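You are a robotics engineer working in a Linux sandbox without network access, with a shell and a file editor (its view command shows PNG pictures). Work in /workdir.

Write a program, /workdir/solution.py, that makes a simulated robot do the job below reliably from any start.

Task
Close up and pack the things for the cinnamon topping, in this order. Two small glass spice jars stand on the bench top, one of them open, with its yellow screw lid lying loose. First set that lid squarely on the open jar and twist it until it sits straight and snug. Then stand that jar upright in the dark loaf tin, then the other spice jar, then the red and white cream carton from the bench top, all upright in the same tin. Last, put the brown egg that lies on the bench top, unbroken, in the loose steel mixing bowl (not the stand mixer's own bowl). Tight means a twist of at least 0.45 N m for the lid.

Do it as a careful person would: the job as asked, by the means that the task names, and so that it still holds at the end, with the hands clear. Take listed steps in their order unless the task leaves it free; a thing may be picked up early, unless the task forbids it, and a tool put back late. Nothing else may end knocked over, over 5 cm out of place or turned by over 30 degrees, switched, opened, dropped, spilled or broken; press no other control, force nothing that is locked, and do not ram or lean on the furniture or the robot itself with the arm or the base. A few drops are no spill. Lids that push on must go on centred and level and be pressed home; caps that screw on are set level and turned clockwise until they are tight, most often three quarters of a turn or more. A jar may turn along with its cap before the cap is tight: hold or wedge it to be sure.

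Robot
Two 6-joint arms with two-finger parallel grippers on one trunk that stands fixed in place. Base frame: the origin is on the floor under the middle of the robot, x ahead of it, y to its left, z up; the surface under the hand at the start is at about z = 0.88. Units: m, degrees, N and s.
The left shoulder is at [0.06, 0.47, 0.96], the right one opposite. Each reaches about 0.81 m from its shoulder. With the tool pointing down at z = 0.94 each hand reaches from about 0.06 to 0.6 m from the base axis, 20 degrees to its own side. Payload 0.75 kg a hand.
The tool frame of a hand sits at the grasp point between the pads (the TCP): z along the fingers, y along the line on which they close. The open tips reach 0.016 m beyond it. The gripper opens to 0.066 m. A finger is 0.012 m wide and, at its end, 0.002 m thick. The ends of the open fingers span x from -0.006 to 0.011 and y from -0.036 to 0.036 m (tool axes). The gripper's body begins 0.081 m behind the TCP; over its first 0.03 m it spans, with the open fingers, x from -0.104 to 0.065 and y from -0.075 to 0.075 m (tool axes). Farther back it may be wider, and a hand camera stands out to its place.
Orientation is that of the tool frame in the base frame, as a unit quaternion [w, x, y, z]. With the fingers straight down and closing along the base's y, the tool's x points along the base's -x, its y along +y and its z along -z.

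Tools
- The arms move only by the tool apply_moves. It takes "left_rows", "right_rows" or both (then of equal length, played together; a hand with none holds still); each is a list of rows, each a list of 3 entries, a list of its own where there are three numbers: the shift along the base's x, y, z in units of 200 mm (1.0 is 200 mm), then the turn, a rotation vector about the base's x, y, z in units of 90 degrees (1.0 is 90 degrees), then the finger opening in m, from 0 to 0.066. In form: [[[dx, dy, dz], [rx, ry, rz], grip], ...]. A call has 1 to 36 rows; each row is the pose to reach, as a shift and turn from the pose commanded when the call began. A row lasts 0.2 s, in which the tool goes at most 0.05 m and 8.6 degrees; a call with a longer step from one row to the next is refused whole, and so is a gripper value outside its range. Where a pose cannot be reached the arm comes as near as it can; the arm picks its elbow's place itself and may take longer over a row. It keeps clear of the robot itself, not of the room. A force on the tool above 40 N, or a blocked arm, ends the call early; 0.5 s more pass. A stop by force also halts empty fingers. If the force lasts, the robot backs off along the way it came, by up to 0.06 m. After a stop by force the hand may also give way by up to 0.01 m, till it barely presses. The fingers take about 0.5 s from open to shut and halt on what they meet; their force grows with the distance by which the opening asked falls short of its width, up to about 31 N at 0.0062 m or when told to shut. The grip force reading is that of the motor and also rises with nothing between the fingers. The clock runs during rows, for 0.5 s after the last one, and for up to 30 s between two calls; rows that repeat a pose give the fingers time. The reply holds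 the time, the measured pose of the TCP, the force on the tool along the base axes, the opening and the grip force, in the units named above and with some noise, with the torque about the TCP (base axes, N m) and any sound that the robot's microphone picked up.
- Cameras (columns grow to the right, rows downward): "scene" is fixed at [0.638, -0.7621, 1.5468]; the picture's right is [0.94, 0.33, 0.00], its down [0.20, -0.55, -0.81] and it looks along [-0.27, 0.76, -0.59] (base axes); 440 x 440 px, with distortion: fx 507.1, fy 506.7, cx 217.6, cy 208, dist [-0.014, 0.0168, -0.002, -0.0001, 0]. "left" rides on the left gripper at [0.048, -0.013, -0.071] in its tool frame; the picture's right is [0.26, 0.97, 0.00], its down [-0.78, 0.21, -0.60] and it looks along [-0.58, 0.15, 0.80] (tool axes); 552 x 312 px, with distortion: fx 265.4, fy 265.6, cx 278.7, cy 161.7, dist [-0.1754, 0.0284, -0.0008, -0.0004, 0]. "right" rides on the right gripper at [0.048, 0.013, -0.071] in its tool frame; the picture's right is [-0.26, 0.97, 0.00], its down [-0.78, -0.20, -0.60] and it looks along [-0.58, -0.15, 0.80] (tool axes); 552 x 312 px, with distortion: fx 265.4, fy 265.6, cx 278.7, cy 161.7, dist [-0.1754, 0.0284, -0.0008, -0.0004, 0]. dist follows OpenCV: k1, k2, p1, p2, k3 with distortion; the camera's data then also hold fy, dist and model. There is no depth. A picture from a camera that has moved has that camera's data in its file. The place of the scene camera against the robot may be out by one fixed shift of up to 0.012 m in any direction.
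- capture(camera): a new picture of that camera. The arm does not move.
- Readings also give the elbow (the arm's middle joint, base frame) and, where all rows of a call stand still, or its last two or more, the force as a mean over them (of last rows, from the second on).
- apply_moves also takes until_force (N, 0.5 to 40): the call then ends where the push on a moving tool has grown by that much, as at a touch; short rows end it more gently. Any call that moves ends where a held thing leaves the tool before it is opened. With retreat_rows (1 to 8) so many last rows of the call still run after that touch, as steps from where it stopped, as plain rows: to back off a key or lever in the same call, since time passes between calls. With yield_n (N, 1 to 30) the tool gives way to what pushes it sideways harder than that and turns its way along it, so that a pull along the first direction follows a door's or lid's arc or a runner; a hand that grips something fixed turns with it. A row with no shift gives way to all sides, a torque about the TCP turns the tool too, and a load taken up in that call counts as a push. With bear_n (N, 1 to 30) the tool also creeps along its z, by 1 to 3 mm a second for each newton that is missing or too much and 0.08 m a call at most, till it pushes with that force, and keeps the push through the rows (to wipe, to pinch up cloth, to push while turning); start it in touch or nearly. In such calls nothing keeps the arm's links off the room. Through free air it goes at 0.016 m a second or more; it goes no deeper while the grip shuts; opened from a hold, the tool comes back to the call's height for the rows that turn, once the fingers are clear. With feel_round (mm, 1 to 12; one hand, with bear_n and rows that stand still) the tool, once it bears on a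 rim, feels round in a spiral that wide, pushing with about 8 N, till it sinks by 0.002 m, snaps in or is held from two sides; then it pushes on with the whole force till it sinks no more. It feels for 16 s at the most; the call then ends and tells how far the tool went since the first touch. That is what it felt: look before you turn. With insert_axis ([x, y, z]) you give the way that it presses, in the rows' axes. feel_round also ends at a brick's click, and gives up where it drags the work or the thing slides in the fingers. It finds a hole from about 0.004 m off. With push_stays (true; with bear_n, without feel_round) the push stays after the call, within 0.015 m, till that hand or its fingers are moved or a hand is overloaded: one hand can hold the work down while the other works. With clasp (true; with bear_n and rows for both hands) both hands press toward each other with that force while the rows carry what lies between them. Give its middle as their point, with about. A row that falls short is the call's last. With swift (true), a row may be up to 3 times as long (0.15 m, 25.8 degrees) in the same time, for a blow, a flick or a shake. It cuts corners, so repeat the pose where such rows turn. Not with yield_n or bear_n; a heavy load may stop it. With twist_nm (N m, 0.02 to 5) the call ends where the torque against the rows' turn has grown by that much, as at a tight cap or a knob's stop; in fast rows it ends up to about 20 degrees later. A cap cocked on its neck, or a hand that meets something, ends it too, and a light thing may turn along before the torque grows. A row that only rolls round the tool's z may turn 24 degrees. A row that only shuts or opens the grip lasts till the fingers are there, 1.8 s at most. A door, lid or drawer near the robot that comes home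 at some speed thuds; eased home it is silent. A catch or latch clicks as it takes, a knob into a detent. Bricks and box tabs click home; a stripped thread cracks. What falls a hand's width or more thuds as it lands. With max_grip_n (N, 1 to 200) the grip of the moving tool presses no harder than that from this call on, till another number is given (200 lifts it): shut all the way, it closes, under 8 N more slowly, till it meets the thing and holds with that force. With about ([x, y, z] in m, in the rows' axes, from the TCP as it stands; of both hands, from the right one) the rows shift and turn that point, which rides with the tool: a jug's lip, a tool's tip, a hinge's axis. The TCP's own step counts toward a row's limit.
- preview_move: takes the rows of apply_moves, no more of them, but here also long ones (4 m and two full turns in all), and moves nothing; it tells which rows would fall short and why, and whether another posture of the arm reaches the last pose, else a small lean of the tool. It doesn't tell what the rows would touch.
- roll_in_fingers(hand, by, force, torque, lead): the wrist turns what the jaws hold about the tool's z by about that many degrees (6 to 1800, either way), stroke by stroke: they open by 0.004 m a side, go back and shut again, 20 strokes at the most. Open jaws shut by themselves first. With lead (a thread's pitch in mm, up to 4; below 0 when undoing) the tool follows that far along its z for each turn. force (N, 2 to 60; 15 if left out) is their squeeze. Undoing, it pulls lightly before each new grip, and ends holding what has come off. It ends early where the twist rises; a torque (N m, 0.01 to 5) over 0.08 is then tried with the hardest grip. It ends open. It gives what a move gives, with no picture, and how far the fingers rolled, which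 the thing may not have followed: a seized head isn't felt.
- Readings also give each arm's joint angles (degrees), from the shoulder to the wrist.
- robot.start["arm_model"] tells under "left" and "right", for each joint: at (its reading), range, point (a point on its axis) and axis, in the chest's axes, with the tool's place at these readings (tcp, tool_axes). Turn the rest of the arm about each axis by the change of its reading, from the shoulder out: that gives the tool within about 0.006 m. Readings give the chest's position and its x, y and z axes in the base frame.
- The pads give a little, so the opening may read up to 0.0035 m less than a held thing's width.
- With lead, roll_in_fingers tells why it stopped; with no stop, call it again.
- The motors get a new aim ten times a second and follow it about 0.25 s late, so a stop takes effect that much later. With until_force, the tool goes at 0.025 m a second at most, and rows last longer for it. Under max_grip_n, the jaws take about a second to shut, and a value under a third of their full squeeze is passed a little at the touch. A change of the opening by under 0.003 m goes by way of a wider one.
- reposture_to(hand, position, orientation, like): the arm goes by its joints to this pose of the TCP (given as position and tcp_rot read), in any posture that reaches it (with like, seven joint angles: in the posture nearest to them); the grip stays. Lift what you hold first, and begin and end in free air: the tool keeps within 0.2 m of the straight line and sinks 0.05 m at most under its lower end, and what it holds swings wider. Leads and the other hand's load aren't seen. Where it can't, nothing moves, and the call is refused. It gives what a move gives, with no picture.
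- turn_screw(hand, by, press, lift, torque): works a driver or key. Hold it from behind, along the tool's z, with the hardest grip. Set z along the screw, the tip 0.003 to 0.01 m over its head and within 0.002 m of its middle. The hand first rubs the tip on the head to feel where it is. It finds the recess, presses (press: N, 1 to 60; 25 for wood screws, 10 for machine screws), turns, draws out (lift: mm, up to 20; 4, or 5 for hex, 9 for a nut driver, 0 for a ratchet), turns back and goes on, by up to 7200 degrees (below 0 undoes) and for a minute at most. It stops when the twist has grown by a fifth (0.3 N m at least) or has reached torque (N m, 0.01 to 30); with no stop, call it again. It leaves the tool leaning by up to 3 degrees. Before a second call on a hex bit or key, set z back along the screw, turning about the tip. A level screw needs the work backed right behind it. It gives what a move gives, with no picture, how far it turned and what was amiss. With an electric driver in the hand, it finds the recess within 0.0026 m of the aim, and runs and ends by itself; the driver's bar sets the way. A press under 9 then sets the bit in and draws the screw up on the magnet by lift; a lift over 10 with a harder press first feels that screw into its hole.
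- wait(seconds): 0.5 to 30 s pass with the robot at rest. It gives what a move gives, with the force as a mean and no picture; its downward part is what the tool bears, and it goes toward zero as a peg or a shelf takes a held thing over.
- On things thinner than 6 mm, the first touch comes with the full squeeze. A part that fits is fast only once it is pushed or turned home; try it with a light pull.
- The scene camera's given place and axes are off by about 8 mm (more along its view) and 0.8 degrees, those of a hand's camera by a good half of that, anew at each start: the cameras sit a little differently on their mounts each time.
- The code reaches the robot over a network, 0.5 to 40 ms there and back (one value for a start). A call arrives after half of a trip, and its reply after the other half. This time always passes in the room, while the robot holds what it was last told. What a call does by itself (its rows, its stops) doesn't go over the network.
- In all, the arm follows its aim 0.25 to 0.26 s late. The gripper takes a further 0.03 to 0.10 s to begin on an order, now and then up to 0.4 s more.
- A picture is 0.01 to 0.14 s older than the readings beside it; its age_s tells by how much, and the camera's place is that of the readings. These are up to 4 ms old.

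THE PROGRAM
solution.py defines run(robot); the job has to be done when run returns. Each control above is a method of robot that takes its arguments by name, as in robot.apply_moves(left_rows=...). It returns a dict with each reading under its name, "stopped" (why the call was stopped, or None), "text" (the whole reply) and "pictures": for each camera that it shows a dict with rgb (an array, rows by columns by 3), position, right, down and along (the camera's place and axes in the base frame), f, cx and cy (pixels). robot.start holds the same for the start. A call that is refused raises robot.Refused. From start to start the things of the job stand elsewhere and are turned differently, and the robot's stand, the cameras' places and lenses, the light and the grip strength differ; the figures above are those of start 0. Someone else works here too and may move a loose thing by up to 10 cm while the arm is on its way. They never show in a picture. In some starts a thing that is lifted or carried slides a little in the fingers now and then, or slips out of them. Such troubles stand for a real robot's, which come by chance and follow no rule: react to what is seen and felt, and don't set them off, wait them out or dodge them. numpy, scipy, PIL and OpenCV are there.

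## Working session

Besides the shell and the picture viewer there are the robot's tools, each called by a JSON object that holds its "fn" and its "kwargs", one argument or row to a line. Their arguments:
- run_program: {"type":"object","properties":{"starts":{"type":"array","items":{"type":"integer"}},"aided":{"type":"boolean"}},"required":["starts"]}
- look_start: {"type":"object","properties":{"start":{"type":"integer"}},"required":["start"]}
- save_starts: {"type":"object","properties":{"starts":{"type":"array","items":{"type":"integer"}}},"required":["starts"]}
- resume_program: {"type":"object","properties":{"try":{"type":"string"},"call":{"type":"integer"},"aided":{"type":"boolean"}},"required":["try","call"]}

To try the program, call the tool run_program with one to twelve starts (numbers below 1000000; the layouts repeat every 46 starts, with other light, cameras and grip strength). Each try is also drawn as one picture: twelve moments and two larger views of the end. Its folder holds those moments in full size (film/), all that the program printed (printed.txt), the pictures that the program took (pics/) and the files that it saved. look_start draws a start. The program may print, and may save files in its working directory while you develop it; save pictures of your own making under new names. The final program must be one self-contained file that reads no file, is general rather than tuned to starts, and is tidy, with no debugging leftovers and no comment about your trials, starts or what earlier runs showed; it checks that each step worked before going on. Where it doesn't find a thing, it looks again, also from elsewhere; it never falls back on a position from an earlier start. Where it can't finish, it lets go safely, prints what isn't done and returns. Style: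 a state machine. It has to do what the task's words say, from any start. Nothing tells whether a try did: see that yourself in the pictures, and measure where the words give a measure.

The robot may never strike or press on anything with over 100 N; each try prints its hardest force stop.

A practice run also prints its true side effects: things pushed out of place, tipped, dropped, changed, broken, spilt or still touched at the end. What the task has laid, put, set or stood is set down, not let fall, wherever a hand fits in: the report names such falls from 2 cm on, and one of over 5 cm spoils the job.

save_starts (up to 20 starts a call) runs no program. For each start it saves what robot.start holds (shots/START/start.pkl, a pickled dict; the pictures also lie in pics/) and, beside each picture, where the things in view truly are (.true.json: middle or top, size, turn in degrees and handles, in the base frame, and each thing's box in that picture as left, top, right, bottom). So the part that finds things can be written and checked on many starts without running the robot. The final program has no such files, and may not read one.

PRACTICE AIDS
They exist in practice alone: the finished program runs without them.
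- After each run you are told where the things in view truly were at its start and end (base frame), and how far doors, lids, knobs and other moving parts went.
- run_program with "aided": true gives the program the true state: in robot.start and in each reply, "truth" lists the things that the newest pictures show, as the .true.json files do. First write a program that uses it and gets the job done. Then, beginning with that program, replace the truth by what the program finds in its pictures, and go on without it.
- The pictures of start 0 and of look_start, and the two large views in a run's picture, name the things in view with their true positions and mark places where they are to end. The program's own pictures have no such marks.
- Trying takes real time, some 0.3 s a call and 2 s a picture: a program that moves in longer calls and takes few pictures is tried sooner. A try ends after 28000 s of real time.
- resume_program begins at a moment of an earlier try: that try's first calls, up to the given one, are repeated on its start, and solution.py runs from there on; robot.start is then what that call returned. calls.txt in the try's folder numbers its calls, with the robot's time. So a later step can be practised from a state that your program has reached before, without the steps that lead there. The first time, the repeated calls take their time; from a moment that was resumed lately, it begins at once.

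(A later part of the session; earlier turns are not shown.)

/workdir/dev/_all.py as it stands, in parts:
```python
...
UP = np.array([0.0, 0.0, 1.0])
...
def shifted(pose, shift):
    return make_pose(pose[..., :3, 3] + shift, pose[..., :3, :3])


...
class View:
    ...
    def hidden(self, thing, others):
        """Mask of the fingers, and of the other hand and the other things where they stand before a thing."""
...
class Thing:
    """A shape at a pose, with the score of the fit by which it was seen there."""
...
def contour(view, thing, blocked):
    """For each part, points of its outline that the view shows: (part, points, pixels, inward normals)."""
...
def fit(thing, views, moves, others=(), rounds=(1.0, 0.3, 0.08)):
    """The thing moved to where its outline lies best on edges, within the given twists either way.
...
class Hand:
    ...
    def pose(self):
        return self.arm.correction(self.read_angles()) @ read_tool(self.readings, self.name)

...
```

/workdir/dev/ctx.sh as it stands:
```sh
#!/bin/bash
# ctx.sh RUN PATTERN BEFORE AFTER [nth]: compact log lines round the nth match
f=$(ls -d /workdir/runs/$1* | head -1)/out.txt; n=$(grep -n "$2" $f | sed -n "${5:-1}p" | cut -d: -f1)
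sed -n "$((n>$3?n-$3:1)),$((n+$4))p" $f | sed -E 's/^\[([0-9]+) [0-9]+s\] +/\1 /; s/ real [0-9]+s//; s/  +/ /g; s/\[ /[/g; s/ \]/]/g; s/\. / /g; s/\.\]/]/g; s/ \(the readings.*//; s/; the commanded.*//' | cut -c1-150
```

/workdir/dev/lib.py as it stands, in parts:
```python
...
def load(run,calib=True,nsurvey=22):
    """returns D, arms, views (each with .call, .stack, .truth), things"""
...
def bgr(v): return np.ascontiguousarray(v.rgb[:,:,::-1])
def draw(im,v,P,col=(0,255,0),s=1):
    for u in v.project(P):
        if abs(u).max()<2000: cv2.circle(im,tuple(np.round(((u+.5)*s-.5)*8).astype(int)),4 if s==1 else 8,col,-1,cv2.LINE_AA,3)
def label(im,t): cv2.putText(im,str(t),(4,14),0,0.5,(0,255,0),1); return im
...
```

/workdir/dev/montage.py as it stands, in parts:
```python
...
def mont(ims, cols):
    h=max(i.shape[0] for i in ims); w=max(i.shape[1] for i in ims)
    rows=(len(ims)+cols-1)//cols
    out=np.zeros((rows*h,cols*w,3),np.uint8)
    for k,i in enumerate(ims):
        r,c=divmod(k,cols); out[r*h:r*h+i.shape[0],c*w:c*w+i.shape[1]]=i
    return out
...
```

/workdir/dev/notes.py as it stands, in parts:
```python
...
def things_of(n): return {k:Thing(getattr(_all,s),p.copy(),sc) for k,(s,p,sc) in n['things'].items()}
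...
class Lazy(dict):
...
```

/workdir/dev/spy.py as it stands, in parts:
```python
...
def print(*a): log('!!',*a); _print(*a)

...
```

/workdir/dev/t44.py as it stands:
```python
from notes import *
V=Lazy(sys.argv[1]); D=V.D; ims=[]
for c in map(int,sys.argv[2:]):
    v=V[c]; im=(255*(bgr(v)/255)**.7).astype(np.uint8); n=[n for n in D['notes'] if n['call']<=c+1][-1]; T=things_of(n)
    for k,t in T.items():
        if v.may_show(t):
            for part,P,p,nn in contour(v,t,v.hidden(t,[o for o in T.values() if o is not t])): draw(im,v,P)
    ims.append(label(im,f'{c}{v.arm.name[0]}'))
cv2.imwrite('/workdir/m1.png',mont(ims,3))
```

```bash
cd /workdir; bash dev/ctx.sh 034_start23018 "no way to bring" 32 62
```

```text
184 == carry carton
185 truth single cream carton [0.335, 0.254, 1.0] 79.0 1
185 truth lid [0.337, 0.254, 1.064] 79.0 1
185 load carton [185] w 0.0546 slid(tool) [-0.5 0.2 1.6] [-0 1.7 -0] [0.3392 0.2528 0.9692] tilt2 s0.48 sank 1
187 l [0.4941 0.068 1.0447] err [-0.4 2.6 -3.2] 0.8 F [-22 16 -9] w 0.0546 
188 truth spice jar [0.524, -0.148, 0.934] 66.0 0
188 truth spice jar [0.538, -0.083, 0.934] -55.0 0
188 truth single cream carton [0.491, 0.071, 0.996] 90.0 1
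188 truth egg [0.5, -0.274, 0.901] -91.0 94
188 truth lid [0.491, 0.07, 1.061] 90.0 1
188 truth lid [0.538, -0.083, 0.978] -55.0 0
188 truth loaf tin [0.536, -0.082, 0.915] -104.0 0
188 truth lid [0.524, -0.148, 0.979] -2.0 0
188 load carton [188] w 0.0546 slid(tool) [0 0.3 0.4] [-0 1.6 0] [0.4943 0.069 0.9656] tilt2 s0.47 sank 0
189 truth egg [0.504, -0.282, 0.901] -87.0 106
189 stays tin False [188, 189] 0.26 mark 0.0
189 SEARCH tin
190 r [0.2022 -0.0255 1.1765] err [-0 0.4 0.4] 0.3 F [-2 -24 -17] w 0.0559 
191 truth egg [0.502, -0.266, 0.9] -86.0 99
192 r [0.3037 -0.2258 1.1757] err [-0.7 -0.5 -0.4] 0.2 F [8 10 10] w 0.0559 
194 r [0.2706 -0.3795 1.1699] err [0.6 0.5 -0.1] 0.3 F [9 1 10] w 0.0559 
195 stays tin False [191] 0.27 mark 0.0
195 find tin 3 [0.5401 -0.0858 0.8837] tilt0 s0.68
195 stays open jar False [189] 0.13 mark 0.42
195 SEARCH open jar
196 r [0.256 -0.1084 1.1767] err [-0.8 -0 0.6] 0.2 F [-4 -18 -14] w 0.0559 
198 r [0.3936 -0.2721 1.1624] err [1.7 -0.3 -0.7] 0.5 F [13 9 11] w 0.0559 
200 r [0.4953 -0.4466 1.1769] err [-0.3 -0.2 0.8] 0.1 F [-20 5 -15] w 0.0559 
201 truth lid [0.493, 0.068, 1.06] 90.0 1
202 r [0.2691 -0.3798 1.169] err [-0.9 0.1 -1] 0.5 F [8 -1 10] w 0.0559 
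203 stays open jar False [197, 199, 201, 203] 0.25 mark 0.49
203 find open jar 4 [0.5266 -0.1528 0.8875] tilt0 s0.76
203 !! Setback in carry: there is no way to bring the carton to its place
203 == recover carton
203 == carry carton
204 truth single cream carton [0.492, 0.069, 0.994] 90.0 1
204 load carton [204] w 0.0546 slid(tool) [-0.4 -0 -0.3] [-0 0.9 0] [0.4955 0.0678 0.9643] tilt3 s0.48 sank -0
206 l [0.5549 -0.025 1.0477] err [-0 -3.7 -4.6] 0.9 F [10 -12 6] w 0.0546 stopped in row 14 (left hand): the force on the tool passed its limit at 40 
206 !! Setback in carry: the left arm was stopped: stopped in row 14 (left hand): the force on the tool passed its limit at 40 N
206 == recover carton
206 == carry carton
207 truth spice jar [0.533, -0.195, 0.934] 39.0 0
207 truth spice jar [0.575, -0.143, 0.934] -82.0 0
207 truth single cream carton [0.554, -0.02, 0.999] 150.0 2
207 truth lid [0.555, -0.022, 1.064] 150.0 2
207 truth lid [0.575, -0.143, 0.978] -82.0 0
207 truth loaf tin [0.574, -0.141, 0.915] -131.0 0
207 truth lid [0.533, -0.195, 0.979] -29.0 0
207 truth steel mixing bowl [0.722, -0.213, 0.927] -114.0 0
207 load carton [207] w 0.0546 slid(tool) [1 1.2 0.6] [-0 3.6 -0] [0.5545 -0.0216 0.9682] tilt4 s0.44 sank 1
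208 stays tin False [207, 208] 0.22 mark 0.0
208 SEARCH tin
209 r [0.2492 -0.0653 1.1748] err [1.2 1 -1.3] 0.8 F [-4 -21 -16] w 0.0559 
211 r [0.4009 -0.2154 1.1629] err [1.6 -0.6 -0.2] 0.3 F [14 12 12] w 0.0559 
213 r [0.5207 -0.3788 1.1766] err [0.2 -0.8 0.4] 0.5 F [-25 2 -17] w 0.0559 
215 r [0.2695 -0.3792 1.1691] err [-0.5 0.8 -0.9] 0.6 F [8 -3 9] w 0.0559 
216 stays tin False [210] 0.27 mark 0.0
216 find tin 4 [0.5766 -0.1441 0.8842] tilt0 s0.66
216 track bowl [208] d [8 -9 3] 0.50 wide [16 -17 1] 0.63
216 stays open jar False [207, 208] 0.11 mark 0.0
216 SEARCH open jar
217 r [0.2792 -0.1335 1.177] err [-1.5 0.4 0.9] 0.3 F [-5 -17 -13] w 0.0559 
219 r [0.4015 -0.31 1.1622] err [2.1 -0.4 -0.9] 0.6 F [13 7 10] w 0.0559 
221 r [0.4852 -0.4943 1.1773] err [-0.8 -0.8 1.2] 0.3 F [-19 8 -15] w 0.0559 
222 truth lid [0.556, -0.022, 1.061] 150.0 2
223 r [0.2701 -0.379 1.1684] err [0.1 1 -1.6] 0.8 F [7 1 10] w 0.0559 
224 stays open jar False [218, 220, 222, 224] 0.27 mark 0.08
224 find open jar 4 [0.5351 -0.1978 0.8872] tilt0 s0.76
224 stays egg False [208] 0.08 mark 0.0
224 SEARCH egg
225 r [0.3072 -0.1386 1.1773] err [-0.6 0.5 1.1] 0.3 F [-6 -17 -13] w 0.0559 
226 truth single cream carton [0.554, -0.02, 0.996] 150.0 2
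227 r [0.4192 -0.3205 1.1624] err [0.9 -0.4 -0.7] 0.6 F [14 7 10] w 0.0559 
229 r [0.4958 -0.5082 1.1766] err [-0.5 -0.5 0.5] 0.4 F [-20 9 -16] w 0.0559 
231 r [0.2697 -0.3802 1.1687] err [-0.3 -0.2 -1.3] 0.2 F [6 2 8] w 0.0559 
232 stays egg False [228, 230, 232] 0.09 mark 0.0
232 find egg 4 [0.5036 -0.2691 0.8833] tilt0 s0.83
232 !! Setback in carry: there is no way to bring the carton to its place
232 == recover carton
232 == carry carton
233 load carton [233] w 0.0546 slid(tool) [-1.9 -1.4 4.1] [-0 -0.3 -0] [0.5575 -0.0251 0.9631] tilt4 s0.46 sank 1
234 track bowl [234] d [8 -7 3] 0.47 wide [16 -17 1] 0.62
234 stays bowl False [234] 0.47 mark 0.0
234 SEARCH bowl
235 r [0.4428 -0.3247 1.1764] err [0 0.1 0.3] 0.3 F [-13 -3 -9] w 0.0559 
237 r [0.2706 -0.3801 1.1706] err [0.6 -0.1 0.6] 0.7 F [7 1 10] w 0.0559 
238 find bowl 2 [0.7243 -0.2173 0.8838] tilt0 s0.67
239 l [0.5481 -0.0196 1.047] err [139.3 -111.2 3.1] 14.7 F [-23 28 -12] w 0.0546 stopped in row 3 (left hand): the force on the tool passed its limit 
239 !! Setback in carry: the left arm was stopped: stopped in row 3 (left hand): the force on the tool passed its limit at 40 N
239 == recover carton
239 == carry carton
240 truth single cream carton [0.547, -0.015, 0.999] 151.0 2
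240 truth lid [0.548, -0.017, 1.063] 151.0 2
240 load carton [240] w 0.0546 slid(tool) [0 -0.1 -0.1] [-0 -0.3 -0] [0.5512 -0.0203 0.9663] tilt3 s0.47 sank -0
242 l [0.5376 -0.0188 1.0217] err [127.9 -22.2 -25.3] 5.2 F [-15 18 -10] w 0.0546 stopped in row 4 (left hand): the force on the tool passed its limit
```

View /workdir/runs/034_start23018/film.png

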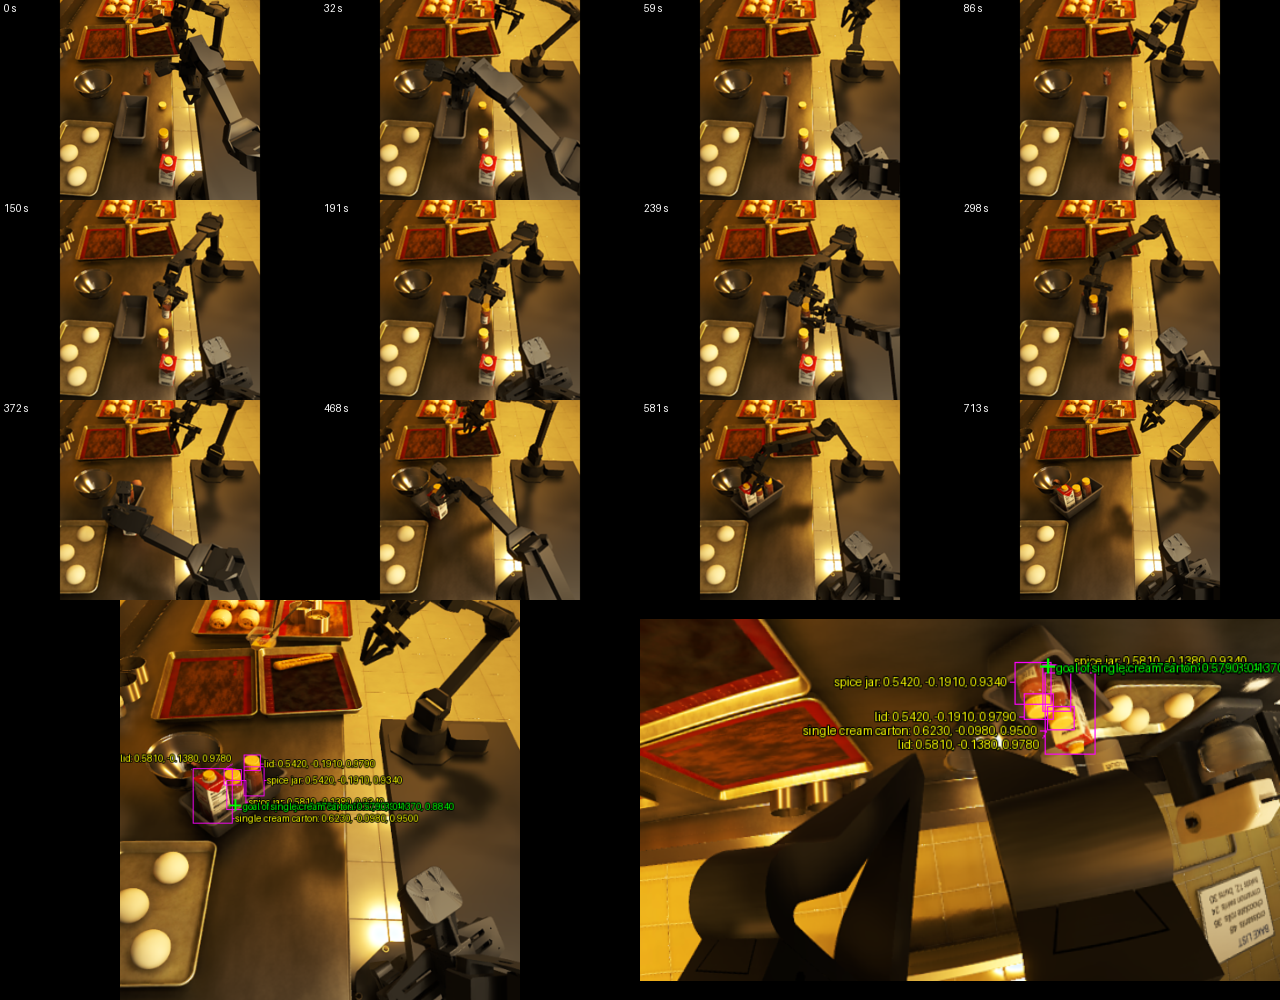

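```bash
cd /workdir && bash dev/ctx.sh 034_start23018 "== carry carton" 12 1; cd dev && python3 t44.py 034_start23018 180 185 186 188 189 207
```

```text
177 track tin [176] d [2 -3 -1] 0.66 wide [2 -3 -1] 0.60
177 track other jar [174, 176] d [-0 0 0] 0.71 wide [0 0 2] 0.58
177 == choose other jar
177 == pick carton
177 plan left cost 8.9 lean 45 h 0.078 q [14 0 121 51 66 -111] goal [0.4946 0.0637 0.888]
178 l [0.3522 0.3227 1.033] err [-1.7 0.7 0.3] 0.3 F [0 0 5] w 0.066 
179 sight carton [179] d [1.2 -0 -0.5] [0.3419 0.2524 0.8835] tilt0 s0.47 
180 l [0.3551 0.3224 1.031] err [0.1 0.4 -1.1] 0.4 F [-13 3 -2] w 0.066 
181 l [0.3443 0.2607 0.9711] err [0.8 -0.1 1.2] 0.3 F [2 1 7] w 0.066 
182 l [0.342 0.2526 0.9616] err [0.1 0.1 0.2] 0.3 F [2 1 8] w 0.066 
183 grip l 0.0 w 0.0551 33.5 [0.3417 0.2522 0.9615] 
184 l [0.3402 0.2518 1.0479] err [-0.5 -0.7 -4] 0.7 F [-0 -2 -13] w 0.0546 
184 == carry carton
185 truth single cream carton [0.335, 0.254, 1.0] 79.0 1Traceback (most recent call last):
  File "/workdir/dev/t44.py", line 4, in <module>
    v=V[c]; im=(255*(bgr(v)/255)**.7).astype(np.uint8); n=[n for n in D['notes'] if n['call']<=c+1][-1]; T=things_of(n)
      ~^^^
  File "/workdir/dev/notes.py", line 32, in __missing__
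    n,kw,r,st=s.D['calls'][c-1]; h=kw['camera']; p=dict(r['pictures'][h]); p['rgb']=cv2.imdecode(p['rgb'],1); rd=s.R[c-1]
                                   ~~^^^^^^^^^^
KeyError: 'camera'
```

View /workdir/m1.png

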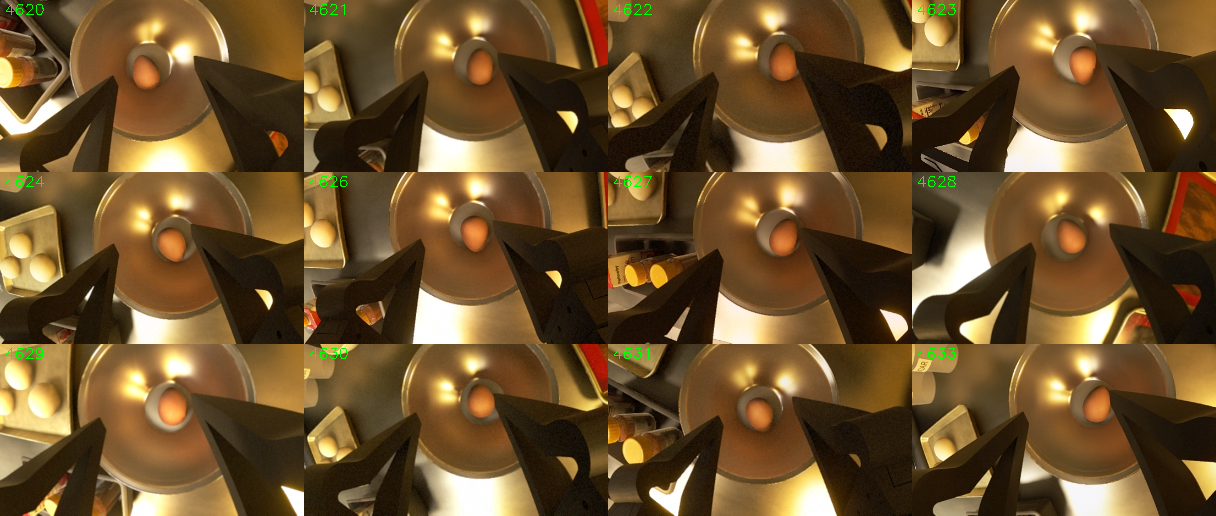

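```bash
cd /workdir/dev && python3 t44.py 034_start23018 179 185 186 188 189 207
```

```text
(no output)
```

View /workdir/m1.png

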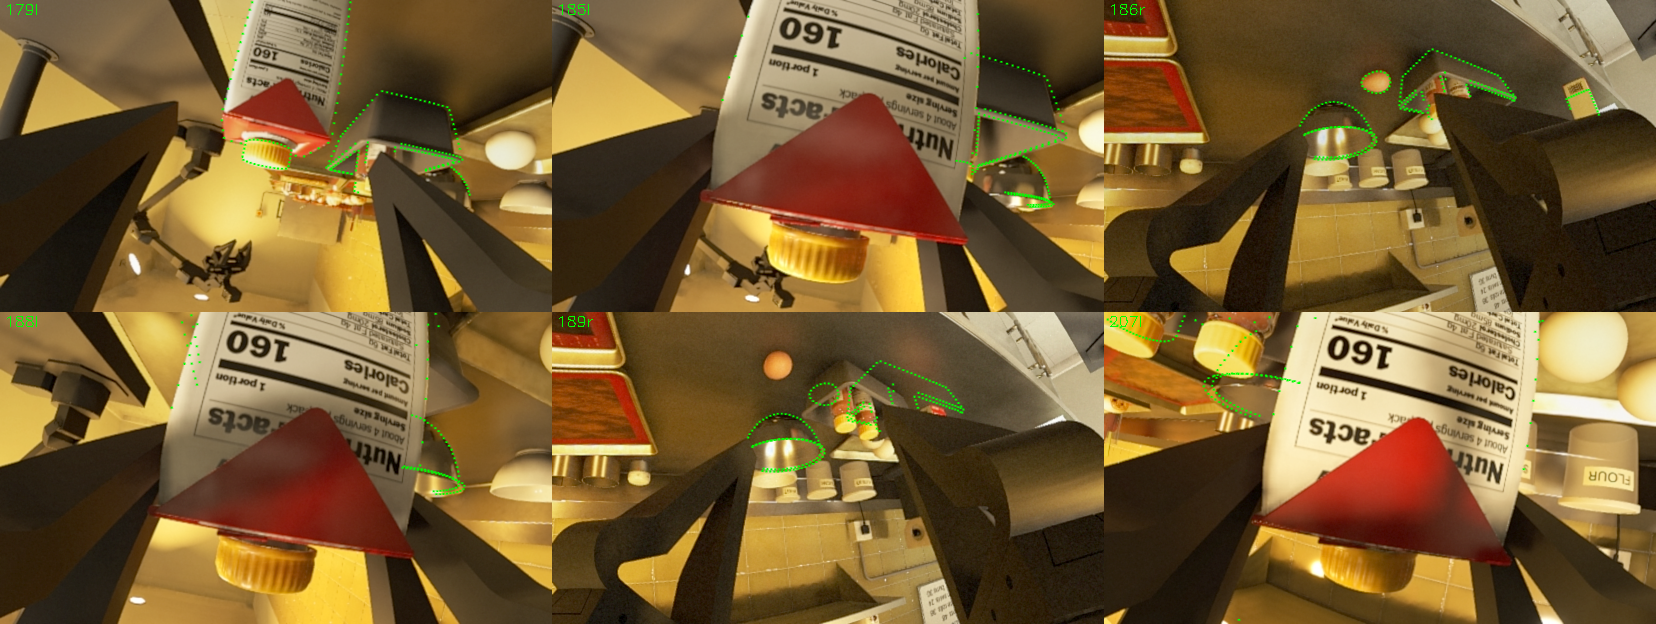

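```bash
cd /workdir/dev && cat > t59.py <<'F'
from notes import *
V=Lazy(sys.argv[1]); D=V.D; c=int(sys.argv[2]); v=V[c]
n=[n for n in D['notes'] if n['call']==c and n['kind']=='load'][0]; T=things_of(n); th=T.pop(n['name']); tool=v.tool; x,y,z=tool[:3,:3].T
moves = np.r_[np.c_[[0.004 * x, 0.003 * y, 0.005 * z], np.zeros((3, 3))], [np.r_[0.0, 0.0, 0.0, 0.1 * y]]]
ims=[]
for s in np.arange(0,.07,.009):
    f=fit(Thing(th.shape,shifted(th.pose,-s*UP)),[v],moves,list(T.values()),(1,.5,.2,.08)); im=bgr(v).copy()
    C=contour(v,f,v.hidden(f,list(T.values())))
    for part,P,p,nn in C: draw(im,v,P)
    print(round(s,3),f.pose[:3,3].round(4),round(f.score,2),[len(c[1]) for c in C]); ims.append(label(cv2.resize(im,None,fx=.7,fy=.7),f'{s:.3f} {f.score:.2f}'))
cv2.imwrite('/workdir/m1.png',mont(ims,4))
F
python3 t59.py 034_start23018 185; ls -la like.pkl; grep -l "like.pkl" *.py
```

```text
0.0 [0.34 0.25 0.97] 0.45 [13]
0.009 [0.34 0.25 0.96] 0.48 [15]
0.018 [0.34 0.25 0.95] 0.23 [44, 19]
0.027 [0.34 0.25 0.94] 0.45 [71, 25]
0.036 [0.34 0.25 0.94] 0.46 [70, 22]
0.045 [0.34 0.25 0.92] 0.22 [60, 22]
0.054 [0.34 0.25 0.92] 0.16 [64, 17]
0.063 [0.34 0.25 0.9 ] 0.13 [63, 19]
-rw-r--r-- 1 agent agent 20667 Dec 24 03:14 like.pkl
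t46.py
```

View /workdir/m1.png

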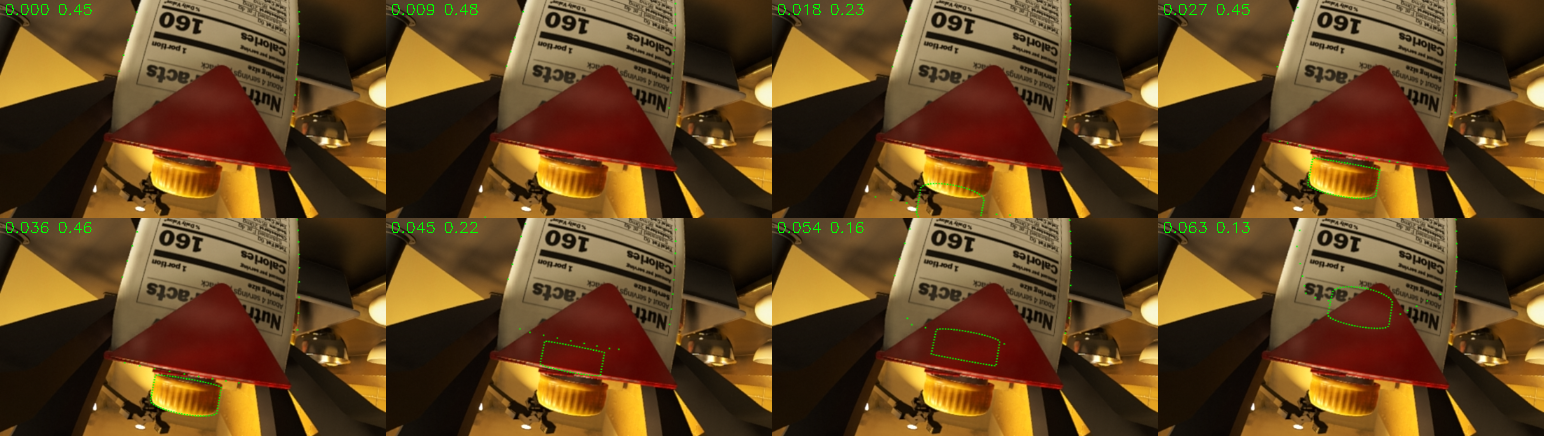

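```bash
cd /workdir/dev && cat t46.py; python3 - <<'F'
import pickle,numpy as np
R=pickle.load(open('like.pkl','rb')); print(len(R),R[0])
F
ls ../runs | cut -c1-3 | uniq -c | tail -16; du -sh ../runs; df -h /workdir | tail -1
```

```text
"""in-hand checks: wide fit, and likeness of two pictures of the held thing"""
from notes import *
import _all
def likeness(a,b,mask):
    def detail(v):
        c=v.channels/(cv2.GaussianBlur(v.channels[...,0],(0,0),8)+25)[...,None]
        return (cv2.GaussianBlur(c,(0,0),3)-cv2.GaussianBlur(c,(0,0),8))[mask].ravel()
    x,y=detail(a),detail(b); return x@y/(norm(x)*norm(y)+1e-9)
out=[]
for d in sorted(glob.glob('/workdir/runs/02[1-7]_start*')):
    run=d.split('/')[-1]
    if not os.path.exists(d+'/log.pkl'): continue
    V=Lazy(run); D=V.D; prev=None
    for n in D['notes']:
        if n['kind']=='sight': prev=None
        if n['kind']!='load': continue
        v=V[n['views'][0]]; th=Thing(getattr(_all,n['shape']),n['pose'])
        if prev and prev[0]['name']==n['name']:
            p,pv,pt=prev; P=apply(pt.pose,pt.shape.points); P=P[(P-pv.position)@pv.pose[:3,2]>.01]
            mask=pv.outline(P)&~pv.fingers
            out.append((run,n['call'],n['name'],likeness(pv,v,mask),n['score'],mask.sum()))
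        prev=(n,v,th)
    pickle.dump(out,open('like.pkl','wb'))
for name in ('open jar','other jar','carton','lid','egg'):
    L=[o for o in out if o[2]==name]; print(name,len(L),np.percentile([o[3] for o in L],[0,5,20,50]).round(2),[(o[0],o[1],round(float(o[3]),2)) for o in sorted(L,key=lambda o:o[3])[:5]])
338 ('021_start0', 60, 'open jar', np.float32(0.61477804), 0.7125433683395386, np.int64(30655))
      4 019
      1 020
      8 021
      8 022
      8 023
      6 024
      6 025
      3 026
      3 027
      8 028
      2 029
      2 030
     12 031
     12 032
     12 033
     12 034
6.9G	../runs
/dev/vda        252G  8.6G   73G  11% /
```

```bash
cd /workdir && ls && ls src dev | head -150 && wc -l src/*
```

```text
a.png
dev
m1.png
m2.png
pics
runs
shots
solution.py
src
start0
dev:
_all.py
_res.py
b.sh
base0.py
bowls.pkl
bx.sh
cache
ctx.sh
design.py
e1.py
ed.py
endpics.py
err_004_start0.pkl
err_004_start3.pkl
err_004_start7.pkl
exp
fitm.py
fitm2.py
full.py
geo.py
inj1.py
inj2.py
inj3.py
js.py
lag.py
lay.py
lays.py
lib.py
like.pkl
m1.png
m2.png
mksurv.py
mlog.py
montage.py
moved.py
notes.py
plot.py
pose_004_start0.pkl
pose_004_start3.pkl
pose_004_start7.pkl
rec.py
resume.py
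sfm.py
show.py
spy.py
stays.pkl
sumrun.py
surv
sv.py
t10.py
t11.py
t12.py
t13.py
t14.py
t15.py
t16.py
t17.py
t18.py
t19.py
t2.py
t20.py
t21.py
t22.py
t23.py
t24.py
t25.py
t26.py
t27.py
t28.py
t29.py
t3.py
t30.py
t31.py
t32.py
t33.py
t4.py
t40.py
t41.py
t42.py
t43.py
t44.py
t45.py
t46.py
t47.py
t48.py
t49.py
t5.py
t50.py
t51.py
t52.py
t53.py
t53.sh
t54.py
t55.py
t56.py
t57.py
t58.py
t59.py
t6.py
t7.py
t8.py
t9.py
t_cal.py
t_ik.py
v1.py
v21
v23_src
v25_src
v30_src
v32_src
v34_src
x1.py
x_torque.py

src:
p1_base.py
p2_calib.py
p3_shapes.py
p4_vision.py
p5_hand.py
p6_plan.py
p7_scout.py
p8_job.py
  289 src/p1_base.py
   71 src/p2_calib.py
  119 src/p3_shapes.py
  199 src/p4_vision.py
  136 src/p5_hand.py
  425 src/p6_plan.py
  189 src/p7_scout.py
  496 src/p8_job.py
 1924 total
```

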